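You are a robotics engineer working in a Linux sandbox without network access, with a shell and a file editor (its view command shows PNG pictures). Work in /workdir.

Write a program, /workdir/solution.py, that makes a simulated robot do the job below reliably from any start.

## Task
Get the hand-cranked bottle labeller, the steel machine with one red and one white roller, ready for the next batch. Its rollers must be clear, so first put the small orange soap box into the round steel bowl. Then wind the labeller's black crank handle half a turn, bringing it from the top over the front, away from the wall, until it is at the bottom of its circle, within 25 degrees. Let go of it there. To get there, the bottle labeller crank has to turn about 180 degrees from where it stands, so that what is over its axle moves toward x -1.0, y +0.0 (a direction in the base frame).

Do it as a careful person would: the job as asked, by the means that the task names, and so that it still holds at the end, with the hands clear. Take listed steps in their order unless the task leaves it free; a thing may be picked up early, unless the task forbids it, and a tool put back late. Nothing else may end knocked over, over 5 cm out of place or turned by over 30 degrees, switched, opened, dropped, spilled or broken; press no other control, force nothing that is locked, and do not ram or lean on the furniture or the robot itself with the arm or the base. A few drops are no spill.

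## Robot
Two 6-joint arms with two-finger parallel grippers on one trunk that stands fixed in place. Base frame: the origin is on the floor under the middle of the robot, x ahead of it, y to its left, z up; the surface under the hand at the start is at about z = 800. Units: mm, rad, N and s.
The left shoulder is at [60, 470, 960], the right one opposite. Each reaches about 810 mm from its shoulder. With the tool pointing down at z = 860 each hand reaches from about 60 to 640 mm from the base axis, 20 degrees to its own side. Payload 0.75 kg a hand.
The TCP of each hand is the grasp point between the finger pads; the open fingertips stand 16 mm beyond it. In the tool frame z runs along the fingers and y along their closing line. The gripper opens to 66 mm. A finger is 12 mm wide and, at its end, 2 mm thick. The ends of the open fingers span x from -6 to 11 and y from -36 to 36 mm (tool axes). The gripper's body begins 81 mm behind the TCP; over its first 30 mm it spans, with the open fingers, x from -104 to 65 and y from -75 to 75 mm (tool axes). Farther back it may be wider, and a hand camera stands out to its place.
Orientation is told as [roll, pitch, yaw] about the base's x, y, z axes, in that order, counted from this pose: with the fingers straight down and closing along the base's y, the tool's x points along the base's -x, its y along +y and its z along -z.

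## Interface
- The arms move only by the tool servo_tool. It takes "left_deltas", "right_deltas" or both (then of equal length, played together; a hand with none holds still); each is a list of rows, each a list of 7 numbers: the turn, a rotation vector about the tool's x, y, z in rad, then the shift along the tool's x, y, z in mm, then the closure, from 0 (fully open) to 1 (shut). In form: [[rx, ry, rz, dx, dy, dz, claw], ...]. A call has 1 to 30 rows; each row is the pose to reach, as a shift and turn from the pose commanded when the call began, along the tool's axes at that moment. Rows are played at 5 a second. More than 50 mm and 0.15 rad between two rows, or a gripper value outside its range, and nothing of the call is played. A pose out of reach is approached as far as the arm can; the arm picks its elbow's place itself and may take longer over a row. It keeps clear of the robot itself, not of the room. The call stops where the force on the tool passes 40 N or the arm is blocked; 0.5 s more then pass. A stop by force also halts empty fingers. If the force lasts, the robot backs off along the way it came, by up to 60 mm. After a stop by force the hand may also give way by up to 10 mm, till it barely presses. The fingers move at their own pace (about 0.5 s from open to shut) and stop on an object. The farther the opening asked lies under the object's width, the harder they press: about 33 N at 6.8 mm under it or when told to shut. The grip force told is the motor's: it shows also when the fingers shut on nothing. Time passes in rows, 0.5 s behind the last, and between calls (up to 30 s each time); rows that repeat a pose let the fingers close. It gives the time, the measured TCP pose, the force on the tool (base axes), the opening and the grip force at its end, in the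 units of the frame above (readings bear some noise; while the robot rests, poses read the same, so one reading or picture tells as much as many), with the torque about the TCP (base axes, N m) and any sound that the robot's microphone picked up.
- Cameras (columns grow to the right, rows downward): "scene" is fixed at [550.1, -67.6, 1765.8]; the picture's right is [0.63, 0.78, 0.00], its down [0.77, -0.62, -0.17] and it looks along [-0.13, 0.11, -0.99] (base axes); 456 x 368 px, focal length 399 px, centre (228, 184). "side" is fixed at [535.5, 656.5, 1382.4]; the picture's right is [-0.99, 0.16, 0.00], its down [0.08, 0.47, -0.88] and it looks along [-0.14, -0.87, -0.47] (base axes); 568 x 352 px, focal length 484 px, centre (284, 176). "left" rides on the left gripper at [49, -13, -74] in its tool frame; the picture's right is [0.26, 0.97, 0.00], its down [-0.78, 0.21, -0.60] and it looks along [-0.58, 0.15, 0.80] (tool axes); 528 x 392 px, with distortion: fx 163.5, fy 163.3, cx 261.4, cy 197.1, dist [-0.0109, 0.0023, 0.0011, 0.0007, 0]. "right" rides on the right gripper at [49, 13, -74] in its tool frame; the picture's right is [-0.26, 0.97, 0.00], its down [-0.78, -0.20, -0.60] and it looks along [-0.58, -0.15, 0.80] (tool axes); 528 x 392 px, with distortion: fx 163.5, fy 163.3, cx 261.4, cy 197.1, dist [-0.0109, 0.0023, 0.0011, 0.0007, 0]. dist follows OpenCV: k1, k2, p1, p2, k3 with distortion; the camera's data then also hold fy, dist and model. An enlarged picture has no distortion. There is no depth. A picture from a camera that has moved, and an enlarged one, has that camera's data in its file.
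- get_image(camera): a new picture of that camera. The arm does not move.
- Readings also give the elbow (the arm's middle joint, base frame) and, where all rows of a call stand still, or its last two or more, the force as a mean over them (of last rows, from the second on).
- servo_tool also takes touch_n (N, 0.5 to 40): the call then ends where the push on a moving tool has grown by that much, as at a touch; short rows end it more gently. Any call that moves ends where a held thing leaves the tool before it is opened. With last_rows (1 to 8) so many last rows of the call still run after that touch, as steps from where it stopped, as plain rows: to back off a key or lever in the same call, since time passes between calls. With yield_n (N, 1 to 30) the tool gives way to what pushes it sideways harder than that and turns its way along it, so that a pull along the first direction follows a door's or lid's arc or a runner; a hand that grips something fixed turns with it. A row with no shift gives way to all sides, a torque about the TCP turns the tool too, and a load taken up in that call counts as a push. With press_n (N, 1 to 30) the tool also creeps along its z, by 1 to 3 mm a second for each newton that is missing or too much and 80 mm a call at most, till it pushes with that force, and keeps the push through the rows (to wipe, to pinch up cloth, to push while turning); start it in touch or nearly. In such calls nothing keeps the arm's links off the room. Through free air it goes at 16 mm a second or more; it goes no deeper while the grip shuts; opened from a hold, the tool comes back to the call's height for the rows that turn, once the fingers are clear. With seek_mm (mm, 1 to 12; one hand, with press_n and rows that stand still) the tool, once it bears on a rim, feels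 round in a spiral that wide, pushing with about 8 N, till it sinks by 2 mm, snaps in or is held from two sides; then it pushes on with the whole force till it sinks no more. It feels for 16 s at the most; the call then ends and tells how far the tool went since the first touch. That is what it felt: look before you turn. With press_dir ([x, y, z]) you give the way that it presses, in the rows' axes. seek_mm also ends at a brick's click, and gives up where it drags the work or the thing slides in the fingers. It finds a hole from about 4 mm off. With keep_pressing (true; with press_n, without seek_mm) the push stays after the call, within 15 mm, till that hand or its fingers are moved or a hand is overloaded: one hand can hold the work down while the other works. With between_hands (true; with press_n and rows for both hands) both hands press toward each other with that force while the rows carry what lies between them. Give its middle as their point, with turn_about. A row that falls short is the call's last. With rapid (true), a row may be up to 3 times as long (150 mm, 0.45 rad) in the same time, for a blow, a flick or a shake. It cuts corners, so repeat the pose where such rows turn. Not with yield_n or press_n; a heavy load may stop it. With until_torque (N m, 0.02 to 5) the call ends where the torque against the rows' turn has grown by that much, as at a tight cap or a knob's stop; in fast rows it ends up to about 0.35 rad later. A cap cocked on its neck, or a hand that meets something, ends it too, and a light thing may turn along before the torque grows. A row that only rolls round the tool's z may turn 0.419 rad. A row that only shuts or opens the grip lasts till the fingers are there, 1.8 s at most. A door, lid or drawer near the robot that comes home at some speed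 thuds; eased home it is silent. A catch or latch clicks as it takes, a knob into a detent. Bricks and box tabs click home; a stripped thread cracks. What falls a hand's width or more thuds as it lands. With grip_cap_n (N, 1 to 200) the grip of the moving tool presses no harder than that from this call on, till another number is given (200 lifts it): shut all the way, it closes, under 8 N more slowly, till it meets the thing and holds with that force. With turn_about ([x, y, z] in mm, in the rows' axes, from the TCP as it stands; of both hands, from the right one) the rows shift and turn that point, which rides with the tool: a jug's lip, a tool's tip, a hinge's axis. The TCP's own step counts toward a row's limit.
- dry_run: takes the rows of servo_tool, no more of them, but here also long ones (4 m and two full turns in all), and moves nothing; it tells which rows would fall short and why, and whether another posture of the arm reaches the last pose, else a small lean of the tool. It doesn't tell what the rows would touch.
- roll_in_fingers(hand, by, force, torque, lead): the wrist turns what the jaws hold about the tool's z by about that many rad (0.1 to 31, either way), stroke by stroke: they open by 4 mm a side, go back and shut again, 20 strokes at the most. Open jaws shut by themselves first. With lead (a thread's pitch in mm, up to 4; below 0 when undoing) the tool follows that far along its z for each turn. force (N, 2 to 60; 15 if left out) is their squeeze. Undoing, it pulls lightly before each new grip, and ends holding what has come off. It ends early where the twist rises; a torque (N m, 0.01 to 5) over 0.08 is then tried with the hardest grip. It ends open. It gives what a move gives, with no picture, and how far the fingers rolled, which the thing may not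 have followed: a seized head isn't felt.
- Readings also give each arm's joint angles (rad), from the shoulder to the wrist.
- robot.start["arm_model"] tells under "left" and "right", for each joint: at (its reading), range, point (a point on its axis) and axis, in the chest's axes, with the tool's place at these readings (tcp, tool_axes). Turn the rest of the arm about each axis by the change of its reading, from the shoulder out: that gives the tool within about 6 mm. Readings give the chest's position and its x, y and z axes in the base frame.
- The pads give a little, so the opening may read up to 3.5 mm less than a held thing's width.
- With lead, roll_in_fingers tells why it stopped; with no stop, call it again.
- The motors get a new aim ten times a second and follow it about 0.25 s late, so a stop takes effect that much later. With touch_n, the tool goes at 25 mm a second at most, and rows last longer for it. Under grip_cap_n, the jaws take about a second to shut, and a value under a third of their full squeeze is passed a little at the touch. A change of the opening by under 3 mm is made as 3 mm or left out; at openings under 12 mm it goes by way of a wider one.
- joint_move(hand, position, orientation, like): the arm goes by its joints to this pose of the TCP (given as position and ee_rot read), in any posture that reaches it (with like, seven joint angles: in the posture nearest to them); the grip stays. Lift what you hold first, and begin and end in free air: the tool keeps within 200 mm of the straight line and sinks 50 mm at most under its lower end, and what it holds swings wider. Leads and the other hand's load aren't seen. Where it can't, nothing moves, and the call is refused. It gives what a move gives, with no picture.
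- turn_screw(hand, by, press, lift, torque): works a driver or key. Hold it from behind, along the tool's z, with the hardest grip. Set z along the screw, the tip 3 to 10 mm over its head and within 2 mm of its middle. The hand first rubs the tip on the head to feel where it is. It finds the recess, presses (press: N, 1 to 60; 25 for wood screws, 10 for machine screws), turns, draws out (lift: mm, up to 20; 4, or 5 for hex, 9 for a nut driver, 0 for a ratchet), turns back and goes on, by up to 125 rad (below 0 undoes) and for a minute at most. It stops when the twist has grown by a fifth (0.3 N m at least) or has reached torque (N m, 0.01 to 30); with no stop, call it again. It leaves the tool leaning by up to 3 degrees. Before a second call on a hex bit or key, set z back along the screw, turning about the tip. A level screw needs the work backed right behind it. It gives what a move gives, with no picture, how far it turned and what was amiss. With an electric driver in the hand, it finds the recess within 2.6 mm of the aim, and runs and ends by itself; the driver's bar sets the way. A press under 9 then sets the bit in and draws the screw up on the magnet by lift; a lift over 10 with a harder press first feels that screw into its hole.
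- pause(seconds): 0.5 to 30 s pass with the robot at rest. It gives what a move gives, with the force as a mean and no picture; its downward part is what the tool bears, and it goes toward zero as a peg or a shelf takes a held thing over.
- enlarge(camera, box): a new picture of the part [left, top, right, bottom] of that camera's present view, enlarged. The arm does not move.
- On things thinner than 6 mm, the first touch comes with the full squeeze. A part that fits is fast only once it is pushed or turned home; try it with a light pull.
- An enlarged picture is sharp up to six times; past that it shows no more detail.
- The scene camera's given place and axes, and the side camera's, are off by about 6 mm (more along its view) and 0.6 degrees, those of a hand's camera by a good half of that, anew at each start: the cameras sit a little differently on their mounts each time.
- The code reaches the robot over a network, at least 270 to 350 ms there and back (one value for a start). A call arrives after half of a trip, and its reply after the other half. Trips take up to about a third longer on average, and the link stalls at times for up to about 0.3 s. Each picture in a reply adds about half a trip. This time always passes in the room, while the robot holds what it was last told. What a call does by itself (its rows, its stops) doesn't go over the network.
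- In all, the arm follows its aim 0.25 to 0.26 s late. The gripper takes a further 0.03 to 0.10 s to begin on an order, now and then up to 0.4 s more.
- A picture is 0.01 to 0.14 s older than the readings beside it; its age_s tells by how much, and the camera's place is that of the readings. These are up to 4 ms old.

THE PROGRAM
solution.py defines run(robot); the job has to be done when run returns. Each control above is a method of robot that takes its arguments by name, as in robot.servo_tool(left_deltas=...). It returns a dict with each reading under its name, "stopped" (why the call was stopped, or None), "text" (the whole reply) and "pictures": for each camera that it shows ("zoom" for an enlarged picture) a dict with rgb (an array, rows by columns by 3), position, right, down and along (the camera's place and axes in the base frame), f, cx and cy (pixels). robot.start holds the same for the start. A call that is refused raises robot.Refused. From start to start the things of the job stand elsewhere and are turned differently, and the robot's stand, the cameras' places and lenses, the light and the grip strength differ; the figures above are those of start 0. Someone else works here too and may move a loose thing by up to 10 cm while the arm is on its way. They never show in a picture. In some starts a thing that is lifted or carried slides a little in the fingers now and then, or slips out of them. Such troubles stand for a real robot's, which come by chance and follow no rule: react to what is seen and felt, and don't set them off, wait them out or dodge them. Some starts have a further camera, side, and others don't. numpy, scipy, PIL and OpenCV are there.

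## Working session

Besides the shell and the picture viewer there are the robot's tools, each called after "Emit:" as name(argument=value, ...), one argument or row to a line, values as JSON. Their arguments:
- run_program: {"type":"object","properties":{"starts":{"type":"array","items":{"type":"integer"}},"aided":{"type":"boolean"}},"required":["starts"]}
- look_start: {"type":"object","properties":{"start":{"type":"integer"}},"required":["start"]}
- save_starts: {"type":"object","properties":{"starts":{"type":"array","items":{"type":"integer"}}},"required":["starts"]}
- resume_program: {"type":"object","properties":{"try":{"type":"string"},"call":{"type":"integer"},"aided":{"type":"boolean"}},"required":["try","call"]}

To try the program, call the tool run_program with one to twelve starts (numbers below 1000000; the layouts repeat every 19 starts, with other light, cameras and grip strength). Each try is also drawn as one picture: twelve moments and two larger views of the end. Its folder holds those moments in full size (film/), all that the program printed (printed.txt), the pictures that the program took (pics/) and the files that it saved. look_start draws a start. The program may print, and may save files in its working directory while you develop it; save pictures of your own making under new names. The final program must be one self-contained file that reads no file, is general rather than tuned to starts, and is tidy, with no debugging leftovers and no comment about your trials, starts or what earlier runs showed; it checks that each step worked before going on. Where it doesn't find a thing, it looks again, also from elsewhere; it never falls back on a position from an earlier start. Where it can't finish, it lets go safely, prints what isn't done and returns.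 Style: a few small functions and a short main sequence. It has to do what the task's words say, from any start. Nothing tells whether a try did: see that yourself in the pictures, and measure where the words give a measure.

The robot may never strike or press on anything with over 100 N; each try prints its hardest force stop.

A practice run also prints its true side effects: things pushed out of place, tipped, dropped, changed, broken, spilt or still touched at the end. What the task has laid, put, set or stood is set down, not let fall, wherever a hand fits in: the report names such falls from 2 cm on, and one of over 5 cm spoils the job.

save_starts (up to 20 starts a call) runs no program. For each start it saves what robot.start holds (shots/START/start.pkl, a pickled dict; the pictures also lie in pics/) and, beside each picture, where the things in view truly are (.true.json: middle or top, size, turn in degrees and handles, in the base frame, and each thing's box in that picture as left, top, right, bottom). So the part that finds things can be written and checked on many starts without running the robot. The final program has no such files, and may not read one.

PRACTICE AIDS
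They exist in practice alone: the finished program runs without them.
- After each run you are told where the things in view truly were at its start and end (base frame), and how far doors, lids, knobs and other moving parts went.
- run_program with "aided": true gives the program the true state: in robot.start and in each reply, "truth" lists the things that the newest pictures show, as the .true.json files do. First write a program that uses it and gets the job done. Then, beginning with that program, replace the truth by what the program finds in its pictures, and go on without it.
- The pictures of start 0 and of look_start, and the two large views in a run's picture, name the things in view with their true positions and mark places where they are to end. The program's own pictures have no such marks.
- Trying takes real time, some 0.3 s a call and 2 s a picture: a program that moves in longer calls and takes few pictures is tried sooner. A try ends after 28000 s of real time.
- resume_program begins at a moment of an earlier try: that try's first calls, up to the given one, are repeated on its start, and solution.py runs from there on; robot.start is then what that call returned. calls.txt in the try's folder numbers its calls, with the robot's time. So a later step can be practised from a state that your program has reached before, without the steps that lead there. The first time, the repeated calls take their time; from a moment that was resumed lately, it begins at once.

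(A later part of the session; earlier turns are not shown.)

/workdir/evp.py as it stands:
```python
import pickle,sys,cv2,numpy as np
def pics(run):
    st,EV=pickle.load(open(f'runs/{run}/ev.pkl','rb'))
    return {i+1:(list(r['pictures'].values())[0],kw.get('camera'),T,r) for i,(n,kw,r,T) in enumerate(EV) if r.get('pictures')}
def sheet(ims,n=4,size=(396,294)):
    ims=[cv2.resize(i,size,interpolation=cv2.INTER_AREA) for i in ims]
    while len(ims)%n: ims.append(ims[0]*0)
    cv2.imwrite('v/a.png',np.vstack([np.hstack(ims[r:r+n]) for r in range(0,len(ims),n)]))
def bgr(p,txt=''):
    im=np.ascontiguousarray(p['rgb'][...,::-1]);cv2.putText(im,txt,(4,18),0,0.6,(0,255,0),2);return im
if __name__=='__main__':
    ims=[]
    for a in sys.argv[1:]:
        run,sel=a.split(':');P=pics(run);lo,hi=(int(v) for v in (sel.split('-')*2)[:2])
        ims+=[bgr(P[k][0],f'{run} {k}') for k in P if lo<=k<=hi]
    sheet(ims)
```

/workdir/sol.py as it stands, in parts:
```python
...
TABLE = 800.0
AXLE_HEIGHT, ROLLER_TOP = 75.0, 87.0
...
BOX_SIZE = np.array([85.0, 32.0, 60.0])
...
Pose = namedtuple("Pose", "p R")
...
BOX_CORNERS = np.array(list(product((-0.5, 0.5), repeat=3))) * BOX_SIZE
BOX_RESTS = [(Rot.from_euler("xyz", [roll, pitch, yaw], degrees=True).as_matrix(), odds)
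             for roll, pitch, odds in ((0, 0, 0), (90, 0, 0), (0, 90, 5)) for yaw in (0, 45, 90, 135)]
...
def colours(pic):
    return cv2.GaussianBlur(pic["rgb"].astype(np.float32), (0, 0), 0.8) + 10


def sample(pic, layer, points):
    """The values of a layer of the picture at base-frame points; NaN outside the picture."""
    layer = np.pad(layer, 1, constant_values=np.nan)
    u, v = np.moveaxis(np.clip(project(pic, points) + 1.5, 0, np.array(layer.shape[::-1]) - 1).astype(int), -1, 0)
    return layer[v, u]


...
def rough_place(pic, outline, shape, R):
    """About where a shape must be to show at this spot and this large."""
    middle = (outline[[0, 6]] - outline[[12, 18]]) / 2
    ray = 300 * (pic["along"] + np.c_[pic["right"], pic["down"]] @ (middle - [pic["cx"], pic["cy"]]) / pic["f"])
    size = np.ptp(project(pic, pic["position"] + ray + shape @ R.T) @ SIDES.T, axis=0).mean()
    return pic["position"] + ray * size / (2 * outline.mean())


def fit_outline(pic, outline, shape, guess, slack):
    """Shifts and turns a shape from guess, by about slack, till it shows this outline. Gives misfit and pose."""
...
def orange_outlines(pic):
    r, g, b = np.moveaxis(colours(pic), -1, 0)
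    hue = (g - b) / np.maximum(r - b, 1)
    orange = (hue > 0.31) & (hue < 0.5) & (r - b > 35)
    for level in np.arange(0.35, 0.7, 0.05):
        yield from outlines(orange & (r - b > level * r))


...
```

Emit:
run_program(
  starts=[101,202,303,404,505,606,707,808,909,1010],
)

```text
start 101: the program ran to its end; ended at 24 s after 13 calls; force stops 0; side effects: none; picture: runs/010_start101/film.png
truly, at the start (base frame, mm): picked soap box middle [678.0, -80.0, 917.0], turned 180.0 degrees; steel wash bowl middle [466.0, -44.0, 838.0], turned 81.0 degrees; bottle labeller crank middle [698.0, -51.0, 886.0], turned to 0.0 degrees (shut 0.0, open 360.0); unstamped soap bar middle [360.0, -257.0, 812.0], turned -90.0 degrees; unstamped soap bar middle [360.0, -342.0, 812.0], turned -90.0 degrees; unstamped soap bar middle [360.0, -427.0, 812.0], turned -90.0 degrees; bottle labeller idle roller middle [658.0, -80.0, 875.0], turned to 9.6 degrees (shut 0.0, open 360.0)
truly, at the end (base frame, mm): picked soap box middle [678.0, -80.0, 917.0], turned 180.0 degrees; steel wash bowl middle [466.0, -44.0, 838.0], turned 81.0 degrees; bottle labeller crank middle [698.0, -51.0, 886.0], turned to 0.0 degrees (shut 0.0, open 360.0); unstamped soap bar middle [360.0, -342.0, 812.0], turned -90.0 degrees; unstamped soap bar middle [360.0, -257.0, 812.0], turned -90.0 degrees; unstamped soap bar middle [360.0, -427.0, 812.0], turned -90.0 degrees; coaster blank middle [360.0, -567.0, 803.0], turned -90.0 degrees
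truly, parts that move: bottle labeller crank turns from 0 (shut) to 360 (open) degrees: 0 at the start, 0 to 0 on the way, 0 at the end; bottle labeller idle roller turns from 0 (shut) to 360 (open) degrees: 9.6 at the start, 9.6 to 9.6 on the way, 9.6 at the end; soap stamping press handle turns from 0 (shut) to 40 (open) degrees: -0 at the start, -0 to -0 on the way, -0 at the end; coaster heat press handle turns from 0 (shut) to 40 (open) degrees: -0 at the start, -0 to -0 on the way, -0 at the end
Not done: put the soap box into the bowl; wind the crank to the bottom. Reason: the soap box lies out of reach.

start 202: the program ran to its end; ended at 123 s after 64 calls; force stops 0; side effects: none; picture: runs/010_start202/film.png
truly, at the start (base frame, mm): picked soap box middle [628.0, -30.0, 917.0], turned 180.0 degrees; steel wash bowl middle [414.0, -34.0, 838.0], turned 30.0 degrees; bottle labeller crank middle [648.0, -1.0, 886.0], turned to 0.0 degrees (shut 0.0, open 360.0); unstamped soap bar middle [310.0, -207.0, 812.0], turned -90.0 degrees; unstamped soap bar middle [310.0, -292.0, 812.0], turned -90.0 degrees; bottle labeller idle roller middle [608.0, -30.0, 875.0], turned to 9.6 degrees (shut 0.0, open 360.0); unstamped soap bar middle [310.0, -377.0, 812.0], turned -90.0 degrees; soap stamping press handle middle [681.0, -250.0, 973.0], turned to -0.0 degrees (shut 0.0, open 40.0)
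truly, at the end (base frame, mm): picked soap box middle [415.0, -37.0, 839.0], turned -131.0 degrees; steel wash bowl middle [414.0, -34.0, 838.0], turned 30.0 degrees; bottle labeller crank middle [648.0, -1.0, 864.0], turned to 177.5 degrees (shut 0.0, open 360.0); unstamped soap bar middle [310.0, -292.0, 812.0], turned -90.0 degrees; unstamped soap bar middle [310.0, -377.0, 812.0], turned -90.0 degrees; unstamped soap bar middle [310.0, -207.0, 812.0], turned -90.0 degrees; coaster blank middle [310.0, -517.0, 803.0], turned -90.0 degrees; coaster blank middle [310.0, -627.0, 803.0], turned -90.0 degrees; soap stamping press handle middle [681.0, -250.0, 973.0], turned to -0.0 degrees (shut 0.0, open 40.0); coaster heat press handle middle [692.0, -460.0, 959.0], turned to -0.0 degrees (shut 0.0, open 40.0)
truly, parts that move: bottle labeller crank turns from 0 (shut) to 360 (open) degrees: 0 at the start, 0 to 177.5 on the way, 177.5 at the end; bottle labeller idle roller turns from 0 (shut) to 360 (open) degrees: 9.6 at the start, 9.6 to 13.1 on the way, 13.1 at the end; soap stamping press handle turns from 0 (shut) to 40 (open) degrees: -0 at the start, -0 to -0 on the way, -0 at the end; coaster heat press handle turns from 0 (shut) to 40 (open) degrees: -0 at the start, -0 to -0 on the way, -0 at the end; room light switch rocker turns from -7 (shut) to 7 (open) degrees: 7 at the start, 7 to 7 on the way, 7 at the end
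Done: the soap box is in the bowl and the crank handle is at the bottom.

start 303: the program ran to its end; ended at 126 s after 66 calls; force stops 0; side effects: none; picture: runs/010_start303/film.png
truly, at the start (base frame, mm): picked soap box middle [678.0, -80.0, 917.0], turned 180.0 degrees; steel wash bowl middle [482.0, -72.0, 838.0], turned 28.0 degrees; bottle labeller crank middle [698.0, -51.0, 886.0], turned to 0.0 degrees (shut 0.0, open 360.0); unstamped soap bar middle [360.0, -245.0, 812.0], turned -90.0 degrees; unstamped soap bar middle [360.0, -330.0, 812.0], turned -90.0 degrees; unstamped soap bar middle [360.0, -415.0, 812.0], turned -90.0 degrees; bottle labeller idle roller middle [658.0, -80.0, 875.0], turned to 9.6 degrees (shut 0.0, open 360.0)
truly, at the end (base frame, mm): picked soap box middle [484.0, -72.0, 839.0], turned -138.0 degrees; steel wash bowl middle [482.0, -72.0, 838.0], turned 28.0 degrees; bottle labeller crank middle [698.0, -51.0, 864.0], turned to 182.2 degrees (shut 0.0, open 360.0); unstamped soap bar middle [360.0, -330.0, 812.0], turned -90.0 degrees; unstamped soap bar middle [360.0, -245.0, 812.0], turned -90.0 degrees; unstamped soap bar middle [360.0, -415.0, 812.0], turned -90.0 degrees; coaster blank middle [360.0, -555.0, 803.0], turned -90.0 degrees; coaster blank middle [360.0, -665.0, 803.0], turned -90.0 degrees; soap stamping press handle middle [731.0, -300.0, 973.0], turned to -0.0 degrees (shut 0.0, open 40.0)
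truly, parts that move: bottle labeller crank turns from 0 (shut) to 360 (open) degrees: 0 at the start, 0 to 182.2 on the way, 182.2 at the end; bottle labeller idle roller turns from 0 (shut) to 360 (open) degrees: 9.6 at the start, 9.6 to 13.3 on the way, 13.3 at the end; soap stamping press handle turns from 0 (shut) to 40 (open) degrees: -0 at the start, -0 to -0 on the way, -0 at the end; coaster heat press handle turns from 0 (shut) to 40 (open) degrees: -0 at the start, -0 to -0 on the way, -0 at the end; room light switch rocker turns from -7 (shut) to 7 (open) degrees: 7 at the start, 7 to 7 on the way, 7 at the end
Done: the soap box is in the bowl and the crank handle is at the bottom.

start 404: the program ran to its end; ended at 124 s after 66 calls; force stops 0; side effects: none; picture: runs/010_start404/film.png
truly, at the start (base frame, mm): picked soap box middle [628.0, -30.0, 917.0], turned 180.0 degrees; steel wash bowl middle [419.0, 26.0, 838.0], turned -179.0 degrees; bottle labeller crank middle [648.0, -1.0, 886.0], turned to 0.0 degrees (shut 0.0, open 360.0); unstamped soap bar middle [256.0, -160.0, 812.0], turned -90.0 degrees; unstamped soap bar middle [256.0, -245.0, 812.0], turned -90.0 degrees; unstamped soap bar middle [256.0, -330.0, 812.0], turned -90.0 degrees; bottle labeller idle roller middle [608.0, -30.0, 875.0], turned to 9.6 degrees (shut 0.0, open 360.0); soap stamping press handle middle [681.0, -250.0, 973.0], turned to -0.0 degrees (shut 0.0, open 40.0); coaster blank middle [256.0, -470.0, 803.0], turned -90.0 degrees
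truly, at the end (base frame, mm): picked soap box middle [428.0, 24.0, 839.0], turned -125.0 degrees; steel wash bowl middle [419.0, 26.0, 838.0], turned -179.0 degrees; bottle labeller crank middle [649.0, -1.0, 864.0], turned to 184.2 degrees (shut 0.0, open 360.0); unstamped soap bar middle [256.0, -330.0, 812.0], turned -90.0 degrees; unstamped soap bar middle [256.0, -245.0, 812.0], turned -90.0 degrees; coaster blank middle [256.0, -470.0, 803.0], turned -90.0 degrees; unstamped soap bar middle [256.0, -160.0, 812.0], turned -90.0 degrees; coaster blank middle [256.0, -580.0, 803.0], turned -90.0 degrees; soap stamping press handle middle [681.0, -250.0, 973.0], turned to -0.0 degrees (shut 0.0, open 40.0); coaster heat press handle middle [692.0, -460.0, 959.0], turned to -0.0 degrees (shut 0.0, open 40.0)
truly, parts that move: bottle labeller crank turns from 0 (shut) to 360 (open) degrees: 0 at the start, 0 to 184.2 on the way, 184.2 at the end; bottle labeller idle roller turns from 0 (shut) to 360 (open) degrees: 9.6 at the start, 9.6 to 15.8 on the way, 15.8 at the end; soap stamping press handle turns from 0 (shut) to 40 (open) degrees: -0 at the start, -0 to -0 on the way, -0 at the end; coaster heat press handle turns from 0 (shut) to 40 (open) degrees: -0 at the start, -0 to -0 on the way, -0 at the end; room light switch rocker turns from -7 (shut) to 7 (open) degrees: 7 at the start, 7 to 7 on the way, 7 at the end
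Done: the soap box is in the bowl and the crank handle is at the bottom.

start 505: the program ran to its end; ended at 121 s after 62 calls; force stops 0; side effects: none; picture: runs/010_start505/film.png
truly, at the start (base frame, mm): picked soap box middle [628.0, 70.0, 917.0], turned 180.0 degrees; steel wash bowl middle [460.0, -43.0, 838.0], turned 173.0 degrees; bottle labeller crank middle [648.0, 99.0, 886.0], turned to 0.0 degrees (shut 0.0, open 360.0); unstamped soap bar middle [310.0, -132.0, 812.0], turned -90.0 degrees; unstamped soap bar middle [310.0, -217.0, 812.0], turned -90.0 degrees; unstamped soap bar middle [310.0, -302.0, 812.0], turned -90.0 degrees; bottle labeller idle roller middle [608.0, 70.0, 875.0], turned to 9.6 degrees (shut 0.0, open 360.0); soap stamping press handle middle [681.0, -150.0, 973.0], turned to -0.0 degrees (shut 0.0, open 40.0)
truly, at the end (base frame, mm): picked soap box middle [453.0, -52.0, 839.0], turned 126.0 degrees; steel wash bowl middle [460.0, -43.0, 838.0], turned 173.0 degrees; bottle labeller crank middle [649.0, 99.0, 864.0], turned to 183.6 degrees (shut 0.0, open 360.0); unstamped soap bar middle [310.0, -302.0, 812.0], turned -90.0 degrees; unstamped soap bar middle [310.0, -217.0, 812.0], turned -90.0 degrees; coaster blank middle [310.0, -442.0, 803.0], turned -90.0 degrees; unstamped soap bar middle [310.0, -132.0, 812.0], turned -90.0 degrees; coaster blank middle [310.0, -552.0, 803.0], turned -90.0 degrees; coaster heat press handle middle [692.0, -360.0, 959.0], turned to -0.0 degrees (shut 0.0, open 40.0); plain gift card case middle [310.0, -670.0, 811.0], turned -90.0 degrees; coaster heat press power switch middle [626.0, -475.0, 828.0], turned to -7.0 degrees (shut -7.0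, open 7.0); soap stamping press handle middle [681.0, -150.0, 973.0], turned to -0.0 degrees (shut 0.0, open 40.0)
truly, parts that move: bottle labeller crank turns from 0 (shut) to 360 (open) degrees: 0 at the start, 0 to 183.6 on the way, 183.6 at the end; bottle labeller idle roller turns from 0 (shut) to 360 (open) degrees: 9.6 at the start, 9.6 to 10 on the way, 10 at the end; soap stamping press handle turns from 0 (shut) to 40 (open) degrees: -0 at the start, -0 to -0 on the way, -0 at the end; coaster heat press handle turns from 0 (shut) to 40 (open) degrees: -0 at the start, -0 to -0 on the way, -0 at the end; coaster heat press power switch turns from -7 (shut) to 7 (open) degrees: -7 at the start, -7 to -7 on the way, -7 at the end; room light switch rocker turns from -7 (shut) to 7 (open) degrees: 7 at the start, 7 to 7 on the way, 7 at the end
Done: the soap box is in the bowl and the crank handle is at the bottom.

start 606: the program ran to its end; ended at 123 s after 63 calls; force stops 0; side effects: none; picture: runs/010_start606/film.png
truly, at the start (base frame, mm): picked soap box middle [678.0, -80.0, 917.0], turned 180.0 degrees; steel wash bowl middle [389.0, 7.0, 838.0], turned 2.0 degrees; bottle labeller crank middle [698.0, -51.0, 886.0], turned to 0.0 degrees (shut 0.0, open 360.0); unstamped soap bar middle [360.0, -143.0, 812.0], turned -90.0 degrees; unstamped soap bar middle [360.0, -228.0, 812.0], turned -90.0 degrees; unstamped soap bar middle [360.0, -313.0, 812.0], turned -90.0 degrees
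truly, at the end (base frame, mm): picked soap box middle [384.0, 12.0, 839.0], turned -122.0 degrees; steel wash bowl middle [389.0, 7.0, 838.0], turned 2.0 degrees; bottle labeller crank middle [698.0, -51.0, 864.0], turned to 179.9 degrees (shut 0.0, open 360.0); unstamped soap bar middle [360.0, -313.0, 812.0], turned -90.0 degrees; unstamped soap bar middle [360.0, -228.0, 812.0], turned -90.0 degrees; coaster blank middle [360.0, -453.0, 803.0], turned -90.0 degrees; unstamped soap bar middle [360.0, -143.0, 812.0], turned -90.0 degrees; coaster blank middle [360.0, -563.0, 803.0], turned -90.0 degrees; soap stamping press handle middle [731.0, -300.0, 973.0], turned to -0.0 degrees (shut 0.0, open 40.0)
truly, parts that move: bottle labeller crank turns from 0 (shut) to 360 (open) degrees: 0 at the start, 0 to 179.9 on the way, 179.9 at the end; soap stamping press handle turns from 0 (shut) to 40 (open) degrees: -0 at the start, -0 to -0 on the way, -0 at the end; bottle labeller idle roller turns from 0 (shut) to 360 (open) degrees: 9.6 at the start, 9.4 to 10.1 on the way, 10.1 at the end; coaster heat press handle turns from 0 (shut) to 40 (open) degrees: -0 at the start, -0 to -0 on the way, -0 at the end; room light switch rocker turns from -7 (shut) to 7 (open) degrees: 7 at the start, 7 to 7 on the way, 7 at the end
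Done: the soap box is in the bowl and the crank handle is at the bottom.

start 707: the program ran to its end; ended at 130 s after 66 calls; force stops 0; side effects: none; picture: runs/010_start707/film.png
truly, at the start (base frame, mm): picked soap box middle [678.0, -80.0, 917.0], turned 180.0 degrees; steel wash bowl middle [426.0, -50.0, 838.0], turned 9.0 degrees; bottle labeller crank middle [698.0, -51.0, 886.0], turned to 0.0 degrees (shut 0.0, open 360.0); unstamped soap bar middle [360.0, -255.0, 812.0], turned -90.0 degrees; unstamped soap bar middle [360.0, -340.0, 812.0], turned -90.0 degrees; unstamped soap bar middle [360.0, -425.0, 812.0], turned -90.0 degrees; bottle labeller idle roller middle [658.0, -80.0, 875.0], turned to 9.6 degrees (shut 0.0, open 360.0)
truly, at the end (base frame, mm): picked soap box middle [431.0, -54.0, 839.0], turned -128.0 degrees; steel wash bowl middle [426.0, -50.0, 838.0], turned 9.0 degrees; bottle labeller crank middle [697.0, -51.0, 864.0], turned to 173.5 degrees (shut 0.0, open 360.0); unstamped soap bar middle [360.0, -340.0, 812.0], turned -90.0 degrees; unstamped soap bar middle [360.0, -255.0, 812.0], turned -90.0 degrees; unstamped soap bar middle [360.0, -425.0, 812.0], turned -90.0 degrees; coaster blank middle [360.0, -565.0, 803.0], turned -90.0 degrees; coaster blank middle [360.0, -675.0, 803.0], turned -90.0 degrees; soap stamping press handle middle [731.0, -300.0, 973.0], turned to -0.0 degrees (shut 0.0, open 40.0)
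truly, parts that move: bottle labeller crank turns from 0 (shut) to 360 (open) degrees: 0 at the start, 0 to 173.5 on the way, 173.5 at the end; bottle labeller idle roller turns from 0 (shut) to 360 (open) degrees: 9.6 at the start, 6 to 12.4 on the way, 12.4 at the end; soap stamping press handle turns from 0 (shut) to 40 (open) degrees: -0 at the start, -0 to -0 on the way, -0 at the end; coaster heat press handle turns from 0 (shut) to 40 (open) degrees: -0 at the start, -0 to -0 on the way, -0 at the end; room light switch rocker turns from -7 (shut) to 7 (open) degrees: 7 at the start, 7 to 7 on the way, 7 at the end
Done: the soap box is in the bowl and the crank handle is at the bottom.

start 808: the program ran to its end; ended at 123 s after 65 calls; force stops 0; side effects: none; picture: runs/010_start808/film.png
truly, at the start (base frame, mm): picked soap box middle [678.0, -80.0, 917.0], turned 180.0 degrees; steel wash bowl middle [458.0, -51.0, 838.0], turned -100.0 degrees; bottle labeller crank middle [698.0, -51.0, 886.0], turned to 0.0 degrees (shut 0.0, open 360.0); unstamped soap bar middle [360.0, -276.0, 812.0], turned -90.0 degrees; unstamped soap bar middle [360.0, -361.0, 812.0], turned -90.0 degrees; bottle labeller idle roller middle [658.0, -80.0, 875.0], turned to 9.6 degrees (shut 0.0, open 360.0)
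truly, at the end (base frame, mm): picked soap box middle [454.0, -53.0, 839.0], turned -132.0 degrees; steel wash bowl middle [458.0, -51.0, 838.0], turned -100.0 degrees; bottle labeller crank middle [699.0, -51.0, 864.0], turned to 183.8 degrees (shut 0.0, open 360.0); unstamped soap bar middle [360.0, -361.0, 812.0], turned -90.0 degrees; unstamped soap bar middle [360.0, -276.0, 812.0], turned -90.0 degrees; unstamped soap bar middle [360.0, -446.0, 812.0], turned -90.0 degrees; coaster blank middle [360.0, -586.0, 803.0], turned -90.0 degrees; soap stamping press handle middle [731.0, -300.0, 973.0], turned to -0.0 degrees (shut 0.0, open 40.0)
truly, parts that move: bottle labeller crank turns from 0 (shut) to 360 (open) degrees: 0 at the start, 0 to 183.8 on the way, 183.8 at the end; bottle labeller idle roller turns from 0 (shut) to 360 (open) degrees: 9.6 at the start, 9.6 to 10 on the way, 10 at the end; soap stamping press handle turns from 0 (shut) to 40 (open) degrees: -0 at the start, -0 to -0 on the way, -0 at the end; coaster heat press handle turns from 0 (shut) to 40 (open) degrees: -0 at the start, -0 to -0 on the way, -0 at the end; room light switch rocker turns from -7 (shut) to 7 (open) degrees: 7 at the start, 7 to 7 on the way, 7 at the end
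Done: the soap box is in the bowl and the crank handle is at the bottom.

start 909: the program ran to its end; ended at 121 s after 65 calls; force stops 0; side effects: none; picture: runs/010_start909/film.png
truly, at the start (base frame, mm): picked soap box middle [678.0, -80.0, 917.0], turned 180.0 degrees; steel wash bowl middle [410.0, -3.0, 838.0], turned -84.0 degrees; bottle labeller crank middle [698.0, -51.0, 886.0], turned to 0.0 degrees (shut 0.0, open 360.0); unstamped soap bar middle [360.0, -153.0, 812.0], turned -90.0 degrees; unstamped soap bar middle [360.0, -238.0, 812.0], turned -90.0 degrees; unstamped soap bar middle [360.0, -323.0, 812.0], turned -90.0 degrees; coaster blank middle [360.0, -463.0, 803.0], turned -90.0 degrees; bottle labeller idle roller middle [658.0, -80.0, 875.0], turned to 9.6 degrees (shut 0.0, open 360.0); soap stamping press handle middle [731.0, -300.0, 973.0], turned to -0.0 degrees (shut 0.0, open 40.0)
truly, at the end (base frame, mm): picked soap box middle [411.0, -5.0, 839.0], turned -126.0 degrees; steel wash bowl middle [410.0, -3.0, 838.0], turned -84.0 degrees; bottle labeller crank middle [698.0, -51.0, 864.0], turned to 182.1 degrees (shut 0.0, open 360.0); unstamped soap bar middle [360.0, -323.0, 812.0], turned -90.0 degrees; unstamped soap bar middle [360.0, -238.0, 812.0], turned -90.0 degrees; coaster blank middle [360.0, -463.0, 803.0], turned -90.0 degrees; unstamped soap bar middle [360.0, -153.0, 812.0], turned -90.0 degrees; coaster blank middle [360.0, -573.0, 803.0], turned -90.0 degrees; soap stamping press handle middle [731.0, -300.0, 973.0], turned to -0.0 degrees (shut 0.0, open 40.0)
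truly, parts that move: bottle labeller crank turns from 0 (shut) to 360 (open) degrees: 0 at the start, 0 to 182.1 on the way, 182.1 at the end; bottle labeller idle roller turns from 0 (shut) to 360 (open) degrees: 9.6 at the start, 9.6 to 16.9 on the way, 16.9 at the end; soap stamping press handle turns from 0 (shut) to 40 (open) degrees: -0 at the start, -0 to -0 on the way, -0 at the end; coaster heat press handle turns from 0 (shut) to 40 (open) degrees: -0 at the start, -0 to -0 on the way, -0 at the end; room light switch rocker turns from -7 (shut) to 7 (open) degrees: 7 at the start, 7 to 7 on the way, 7 at the end
Done: the soap box is in the bowl and the crank handle is at the bottom.

start 1010: the program ran to its end; ended at 119 s after 65 calls; force stops 0; side effects: none; picture: runs/010_start1010/film.png
truly, at the start (base frame, mm): picked soap box middle [678.0, -80.0, 917.0], turned 180.0 degrees; steel wash bowl middle [510.0, 10.0, 838.0], turned -56.0 degrees; bottle labeller crank middle [698.0, -51.0, 886.0], turned to 0.0 degrees (shut 0.0, open 360.0); unstamped soap bar middle [360.0, -178.0, 812.0], turned -90.0 degrees; unstamped soap bar middle [360.0, -263.0, 812.0], turned -90.0 degrees; unstamped soap bar middle [360.0, -348.0, 812.0], turned -90.0 degrees; bottle labeller idle roller middle [658.0, -80.0, 875.0], turned to 9.6 degrees (shut 0.0, open 360.0); coaster blank middle [360.0, -488.0, 803.0], turned -90.0 degrees; soap stamping press handle middle [731.0, -300.0, 973.0], turned to -0.0 degrees (shut 0.0, open 40.0)
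truly, at the end (base frame, mm): picked soap box middle [509.0, 14.0, 839.0], turned -129.0 degrees; steel wash bowl middle [508.0, 10.0, 838.0], turned -55.0 degrees; bottle labeller crank middle [698.0, -51.0, 864.0], turned to 180.7 degrees (shut 0.0, open 360.0); unstamped soap bar middle [360.0, -348.0, 812.0], turned -90.0 degrees; unstamped soap bar middle [360.0, -263.0, 812.0], turned -90.0 degrees; unstamped soap bar middle [360.0, -178.0, 812.0], turned -90.0 degrees; coaster blank middle [360.0, -488.0, 803.0], turned -90.0 degrees; coaster blank middle [360.0, -598.0, 803.0], turned -90.0 degrees; soap stamping press handle middle [731.0, -300.0, 973.0], turned to -0.0 degrees (shut 0.0, open 40.0)
truly, parts that move: bottle labeller crank turns from 0 (shut) to 360 (open) degrees: 0 at the start, 0 to 180.7 on the way, 180.7 at the end; bottle labeller idle roller turns from 0 (shut) to 360 (open) degrees: 9.6 at the start, 8.8 to 11 on the way, 11 at the end; soap stamping press handle turns from 0 (shut) to 40 (open) degrees: -0 at the start, -0 to -0 on the way, -0 at the end; coaster heat press handle turns from 0 (shut) to 40 (open) degrees: -0 at the start, -0 to -0 on the way, -0 at the end; room light switch rocker turns from -7 (shut) to 7 (open) degrees: 7 at the start, 7 to 7 on the way, 7 at the end
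Done: the soap box is in the bowl and the crank handle is at the bottom.
```

```bash
cd /workdir; cat runs/010_start101/log.txt; python evp.py 010_start101:1-13
```

```text
# 1 search [698. -76. 875.] box [] None None crank None
2 l 3.0 [ 301.  328. 1068.] lag [-1.  2.  2.] F [10. -7.  7.] w 66 c None 
3 r 5.8 [ 302. -327. 1089.] lag [-2. -3.  3.] F [12.  7.  6.] w 66 c None 
# 4 search [465. -45. 875.] box [] None None crank None
# 5 find_box [680. -83. 897.] box [] None None crank None
6 r 8.8 [ 301. -329. 1089.] lag [-1. -1.  3.] F [9. 7. 5.] w 66 c None 
7 r 13.5 [584. -87. 975.] lag [ 2.  3. -1.] F [-15. -16.   0.] w 66 c None 
# 8 find_box [703. -77. 921.] box [] None None crank None
9 r 16.8 [626. -81. 969.] lag [ 3. -1. -0.] F [-16. -16.   1.] w 66 c None 
# 10 find_box [1170.  -24.  856.] box [] None None crank None
11 l 18.6 [ 300.  330. 1068.] lag [-0. -0.  2.] F [ 5. -4.  1.] w 66 c None 
12 r 20.2 [595. -82. 991.] lag [-4. -1. 21.] F [18. 18. -2.] w 66 c None 
13 r 24.1 [ 303. -328. 1090.] lag [-3. -2.  2.] F [10.  7.  6.] w 66 c None 
```

View /workdir/v/a.png

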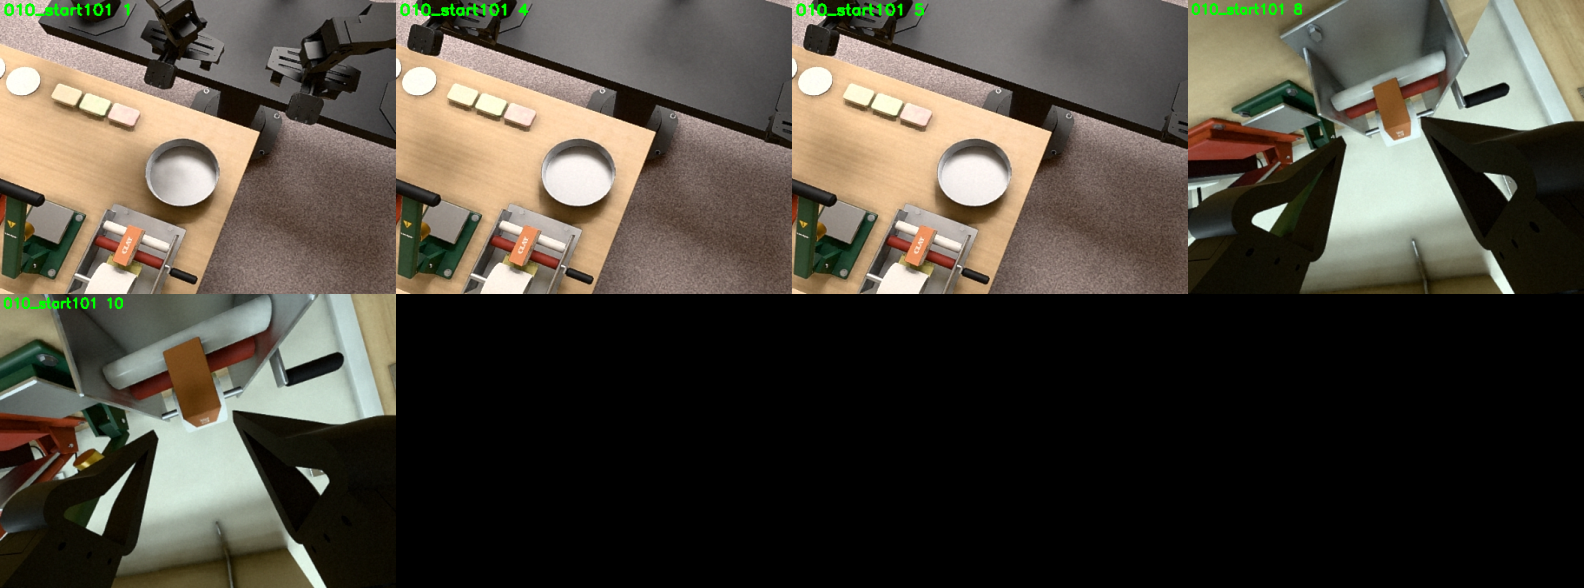

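```bash
cd /workdir; cat > t10.py <<'E'
import sys; from sol import *; from evp import pics
np.set_printoptions(precision=0,suppress=True,linewidth=170)
run,k=sys.argv[1],int(sys.argv[2]); pic=pics(run)[k][0]; axle=np.array([698,-76,875.])
im=np.ascontiguousarray(pic['rgb'][...,::-1])
for i,outline in enumerate(orange_outlines(pic)):
    res=[]
    for R,odds in BOX_RESTS:
        p = rough_place(pic, outline, BOX_CORNERS, R)
        on_rollers = abs(p[0] - axle[0]) < 80 and abs(p[1] - axle[1]) < 100
        height = TABLE + (ROLLER_TOP if on_rollers else 4) + abs(R[2]) @ BOX_SIZE / 2
        ray = p - pic["position"]
        if abs(p[2] - height) < 30 + 0.2 * abs(ray[2]) and norm(p[:2] - axle[:2]) < 450:
            guess = Pose(pic["position"] + ray * (height - pic["position"][2]) / ray[2], R)
            cost, pose = fit_outline(pic, outline, BOX_CORNERS, guess, (80, 80, 15, 0.07, 0.07, 1))
            res.append((round(cost+odds,1),pose.p))
    res.sort(key=lambda r:r[0])
    print(i,outline[[12,18,0,6]]*[-1,-1,1,1],res[:3])
r, g, b = np.moveaxis(colours(pic), -1, 0)
hue = (g - b) / np.maximum(r - b, 1)
orange = (hue > 0.31) & (hue < 0.5) & (r - b > 35)
m=[(orange&(r-b>l*r)).astype(np.uint8)*255 for l in (.35,.5,.65)]
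cv2.imwrite('v/a.png',np.vstack([np.hstack([im,cv2.cvtColor(m[0],8)]),np.hstack([cv2.cvtColor(m[1],8),cv2.cvtColor(m[2],8)])]))
E
python t10.py 010_start101 8; python t10.py 010_start101 10
```

```text
0 [121. 192. 138. 208.] []
1 [ 32. 156.  70. 168.] []
2 [248. 105. 296. 186.] [(np.float64(4.7), array([695., -77., 925.])), (np.float64(4.9), array([701., -77., 922.])), (np.float64(5.2), array([701., -77., 922.]))]
3 [121. 192. 138. 208.] []
4 [ 32. 156.  70. 168.] []
5 [248. 105. 296. 185.] [(np.float64(4.7), array([696., -77., 924.])), (np.float64(5.0), array([698., -77., 923.])), (np.float64(5.2), array([701., -77., 922.]))]
6 [121. 192. 138. 206.] []
7 [ 32. 156.  70. 168.] []
8 [248. 105. 294. 185.] [(np.float64(4.6), array([703., -77., 921.])), (np.float64(4.9), array([702., -77., 921.])), (np.float64(4.9), array([698., -77., 923.]))]
9 [121. 192. 138. 206.] []
10 [ 32. 156.  70. 168.] []
11 [248. 105. 294. 184.] [(np.float64(12.0), array([706., -80., 918.])), (np.float64(12.8), array([701., -79., 920.])), (np.float64(12.9), array([701., -80., 920.]))]
12 [121. 192. 138. 206.] []
13 [ 34. 158.  68. 168.] []
14 [248. 105. 294. 177.] [(np.float64(7.2), array([710., -81., 912.])), (np.float64(7.5), array([712., -82., 911.])), (np.float64(9.1), array([705., -81., 914.]))]
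15 [121. 192. 138. 206.] []
16 [ 34. 158.  68. 168.] []
17 [248. 106. 290. 172.] [(np.float64(6.8), array([730., -84., 900.])), (np.float64(10.0), array([719., -83., 905.])), (np.float64(10.5), array([719., -83., 905.]))]
18 [121. 192. 138. 206.] []
19 [ 34. 158.  68. 168.] []
20 [250. 107. 286. 171.] [(np.float64(15.6), array([751., -86., 889.])), (np.float64(17.3), array([762., -86., 884.])), (np.float64(17.8), array([767., -87., 881.]))]
0 [ 76. 181. 102. 212.] []
1 [245. 138. 294. 176.] []
2 [224.  98. 234. 123.] []
3 [252.  94. 274. 107.] []
4 [ 76. 181. 102. 212.] []
5 [245. 138. 292. 176.] []
6 [224.  98. 234. 123.] []
7 [252.  94. 274. 107.] []
8 [ 76. 181. 102. 212.] []
9 [245. 138. 292. 176.] []
10 [224.  98. 234. 123.] []
11 [252.  94. 274. 107.] []
12 [ 76. 181. 102. 212.] []
13 [245. 138. 292. 175.] []
14 [224.  98. 234. 123.] []
15 [252.  94. 274. 107.] []
16 [ 76. 182. 102. 212.] []
17 [245. 138. 292. 173.] []
18 [224.  98. 234. 123.] []
19 [252.  94. 274. 107.] []
20 [ 76. 182. 100. 212.] []
21 [270. 138. 292. 158.] [(np.float64(13.1), array([1170.,  -24.,  856.])), (np.float64(16.9), array([1234.,  -19.,  844.]))]
22 [224.  98. 234. 123.] []
23 [252.  94. 274. 107.] []
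24 [ 76. 182. 100. 212.] []
25 [270. 138. 292. 157.] [(np.float64(13.3), array([1189.,  -23.,  851.])), (np.float64(16.8), array([1270.,  -16.,  835.]))]
26 [252.  94. 274. 107.] []
```

View /workdir/v/a.png

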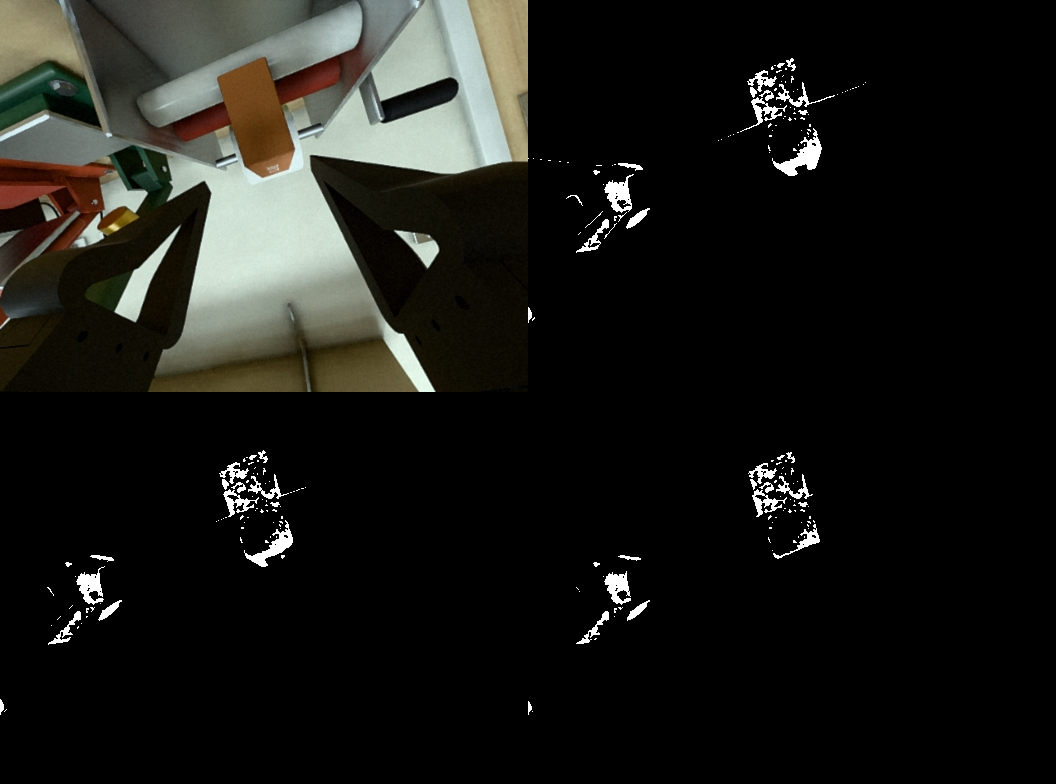

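```bash
cd /workdir; ls runs; cat > t11.py <<'E'
import sys,glob,pickle,os,re; from sol import *; from evp import pics
np.set_printoptions(precision=2,suppress=True,linewidth=170)
for d in sorted(glob.glob('runs/0*/log.txt')):
    run=d.split('/')[1]
    if run<'009': continue
    P=pics(run); out=[]
    for l in open(d):
        m=re.match(r'# (\d+) find_box \[(.*?)\]',l)
        if not m: continue
        k=int(m[1]);p=np.array(m[2].split(),float);pic=P[k][0]
        if p[0]>900: p=np.array([700,-77,920.])
        r, g, b = np.moveaxis(colours(pic), -1, 0)
        hue = (g - b) / np.maximum(r - b, 1)
        pts=p+np.random.uniform(-1,1,(200,3))*[12,7,12]+([0,0,30] if P[k][1]=='scene' else [-25,0,0])
        h=sample(pic,hue,pts);s=sample(pic,(r-b)/r,pts);v=sample(pic,r-b,pts)
        out.append(f"{P[k][1][0]} h{np.nanmedian(h):.2f} s{np.nanmedian(s):.2f} d{np.nanmedian(v):.0f}")
    print(run,' | '.join(out))
E
python t11.py
```

```text
003_start10
004_start10
005_start0
006_start0
006_start1
006_start11
006_start13
006_start3
006_start5
007_start12
007_start14
007_start15
007_start16
007_start17
007_start18
007_start2
007_start4
007_start6
007_start7
007_start8
007_start9
008_start0
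008_start11
008_start3
008_start9
009_start1
009_start11
009_start17
009_start3
009_start8
009_start9
010_start101
010_start1010
010_start202
010_start303
010_start404
010_start505
010_start606
010_start707
010_start808
010_start909
009_start1 s h0.40 s0.56 d120 | r h0.44 s0.79 d114 | r h0.44 s0.78 d124 | s h0.40 s0.49 d113
009_start11 s h0.35 s0.42 d105 | l h0.39 s0.72 d135 | l h0.40 s0.73 d135 | s h0.34 s0.44 d111
009_start17 s h0.43 s0.33 d84 | r h0.40 s0.69 d144 | r h0.40 s0.70 d138 | s h0.41 s0.35 d88
009_start3 s h0.38 s0.57 d144 | r h0.42 s0.72 d146 | r h0.42 s0.73 d141 | s h0.38 s0.45 d115
009_start8 s h0.35 s0.41 d94 | r h0.43 s0.77 d128 | r h0.42 s0.73 d129 | r h0.44 s0.79 d119 | s h0.34 s0.41 d99
009_start9 s h0.37 s0.41 d89 | r h0.43 s0.73 d119 | r h0.44 s0.76 d121 | s h0.36 s0.43 d93
010_start101 s h0.37 s0.39 d96 | r h0.49 s0.67 d91 | r h0.52 s0.78 d78
010_start1010 s h0.36 s0.42 d95 | r h0.44 s0.72 d105 | r h0.44 s0.72 d105 | s h0.35 s0.40 d92
010_start202 s h0.36 s0.34 d83 | r h0.39 s0.66 d133 | r h0.43 s0.77 d100 | s h0.33 s0.34 d83
010_start303 s h0.32 s0.34 d75 | r h0.40 s0.72 d93 | r h0.39 s0.69 d95 | r h0.41 s0.74 d96 | s h0.31 s0.32 d76
010_start404 s h0.33 s0.34 d76 | r h0.44 s0.71 d113 | r h0.44 s0.71 d122 | r h0.46 s0.76 d114 | s h0.34 s0.41 d89
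010_start505 s h0.35 s0.47 d99 | l h0.41 s0.69 d124 | l h0.42 s0.70 d115 | s h0.34 s0.42 d92
010_start606 s h0.38 s0.42 d90 | r h0.41 s0.69 d115 | r h0.43 s0.73 d112 | s h0.37 s0.45 d99
010_start707 s h0.41 s0.38 d95 | r h0.43 s0.77 d100 | r h0.44 s0.80 d102 | s h0.38 s0.46 d111
010_start808 s h0.38 s0.39 d98 | r h0.42 s0.70 d118 | r h0.44 s0.74 d110 | s h0.35 s0.39 d96
010_start909 s h0.35 s0.40 d98 | r h0.39 s0.70 d127 | r h0.41 s0.77 d110 | s h0.34 s0.44 d108
```

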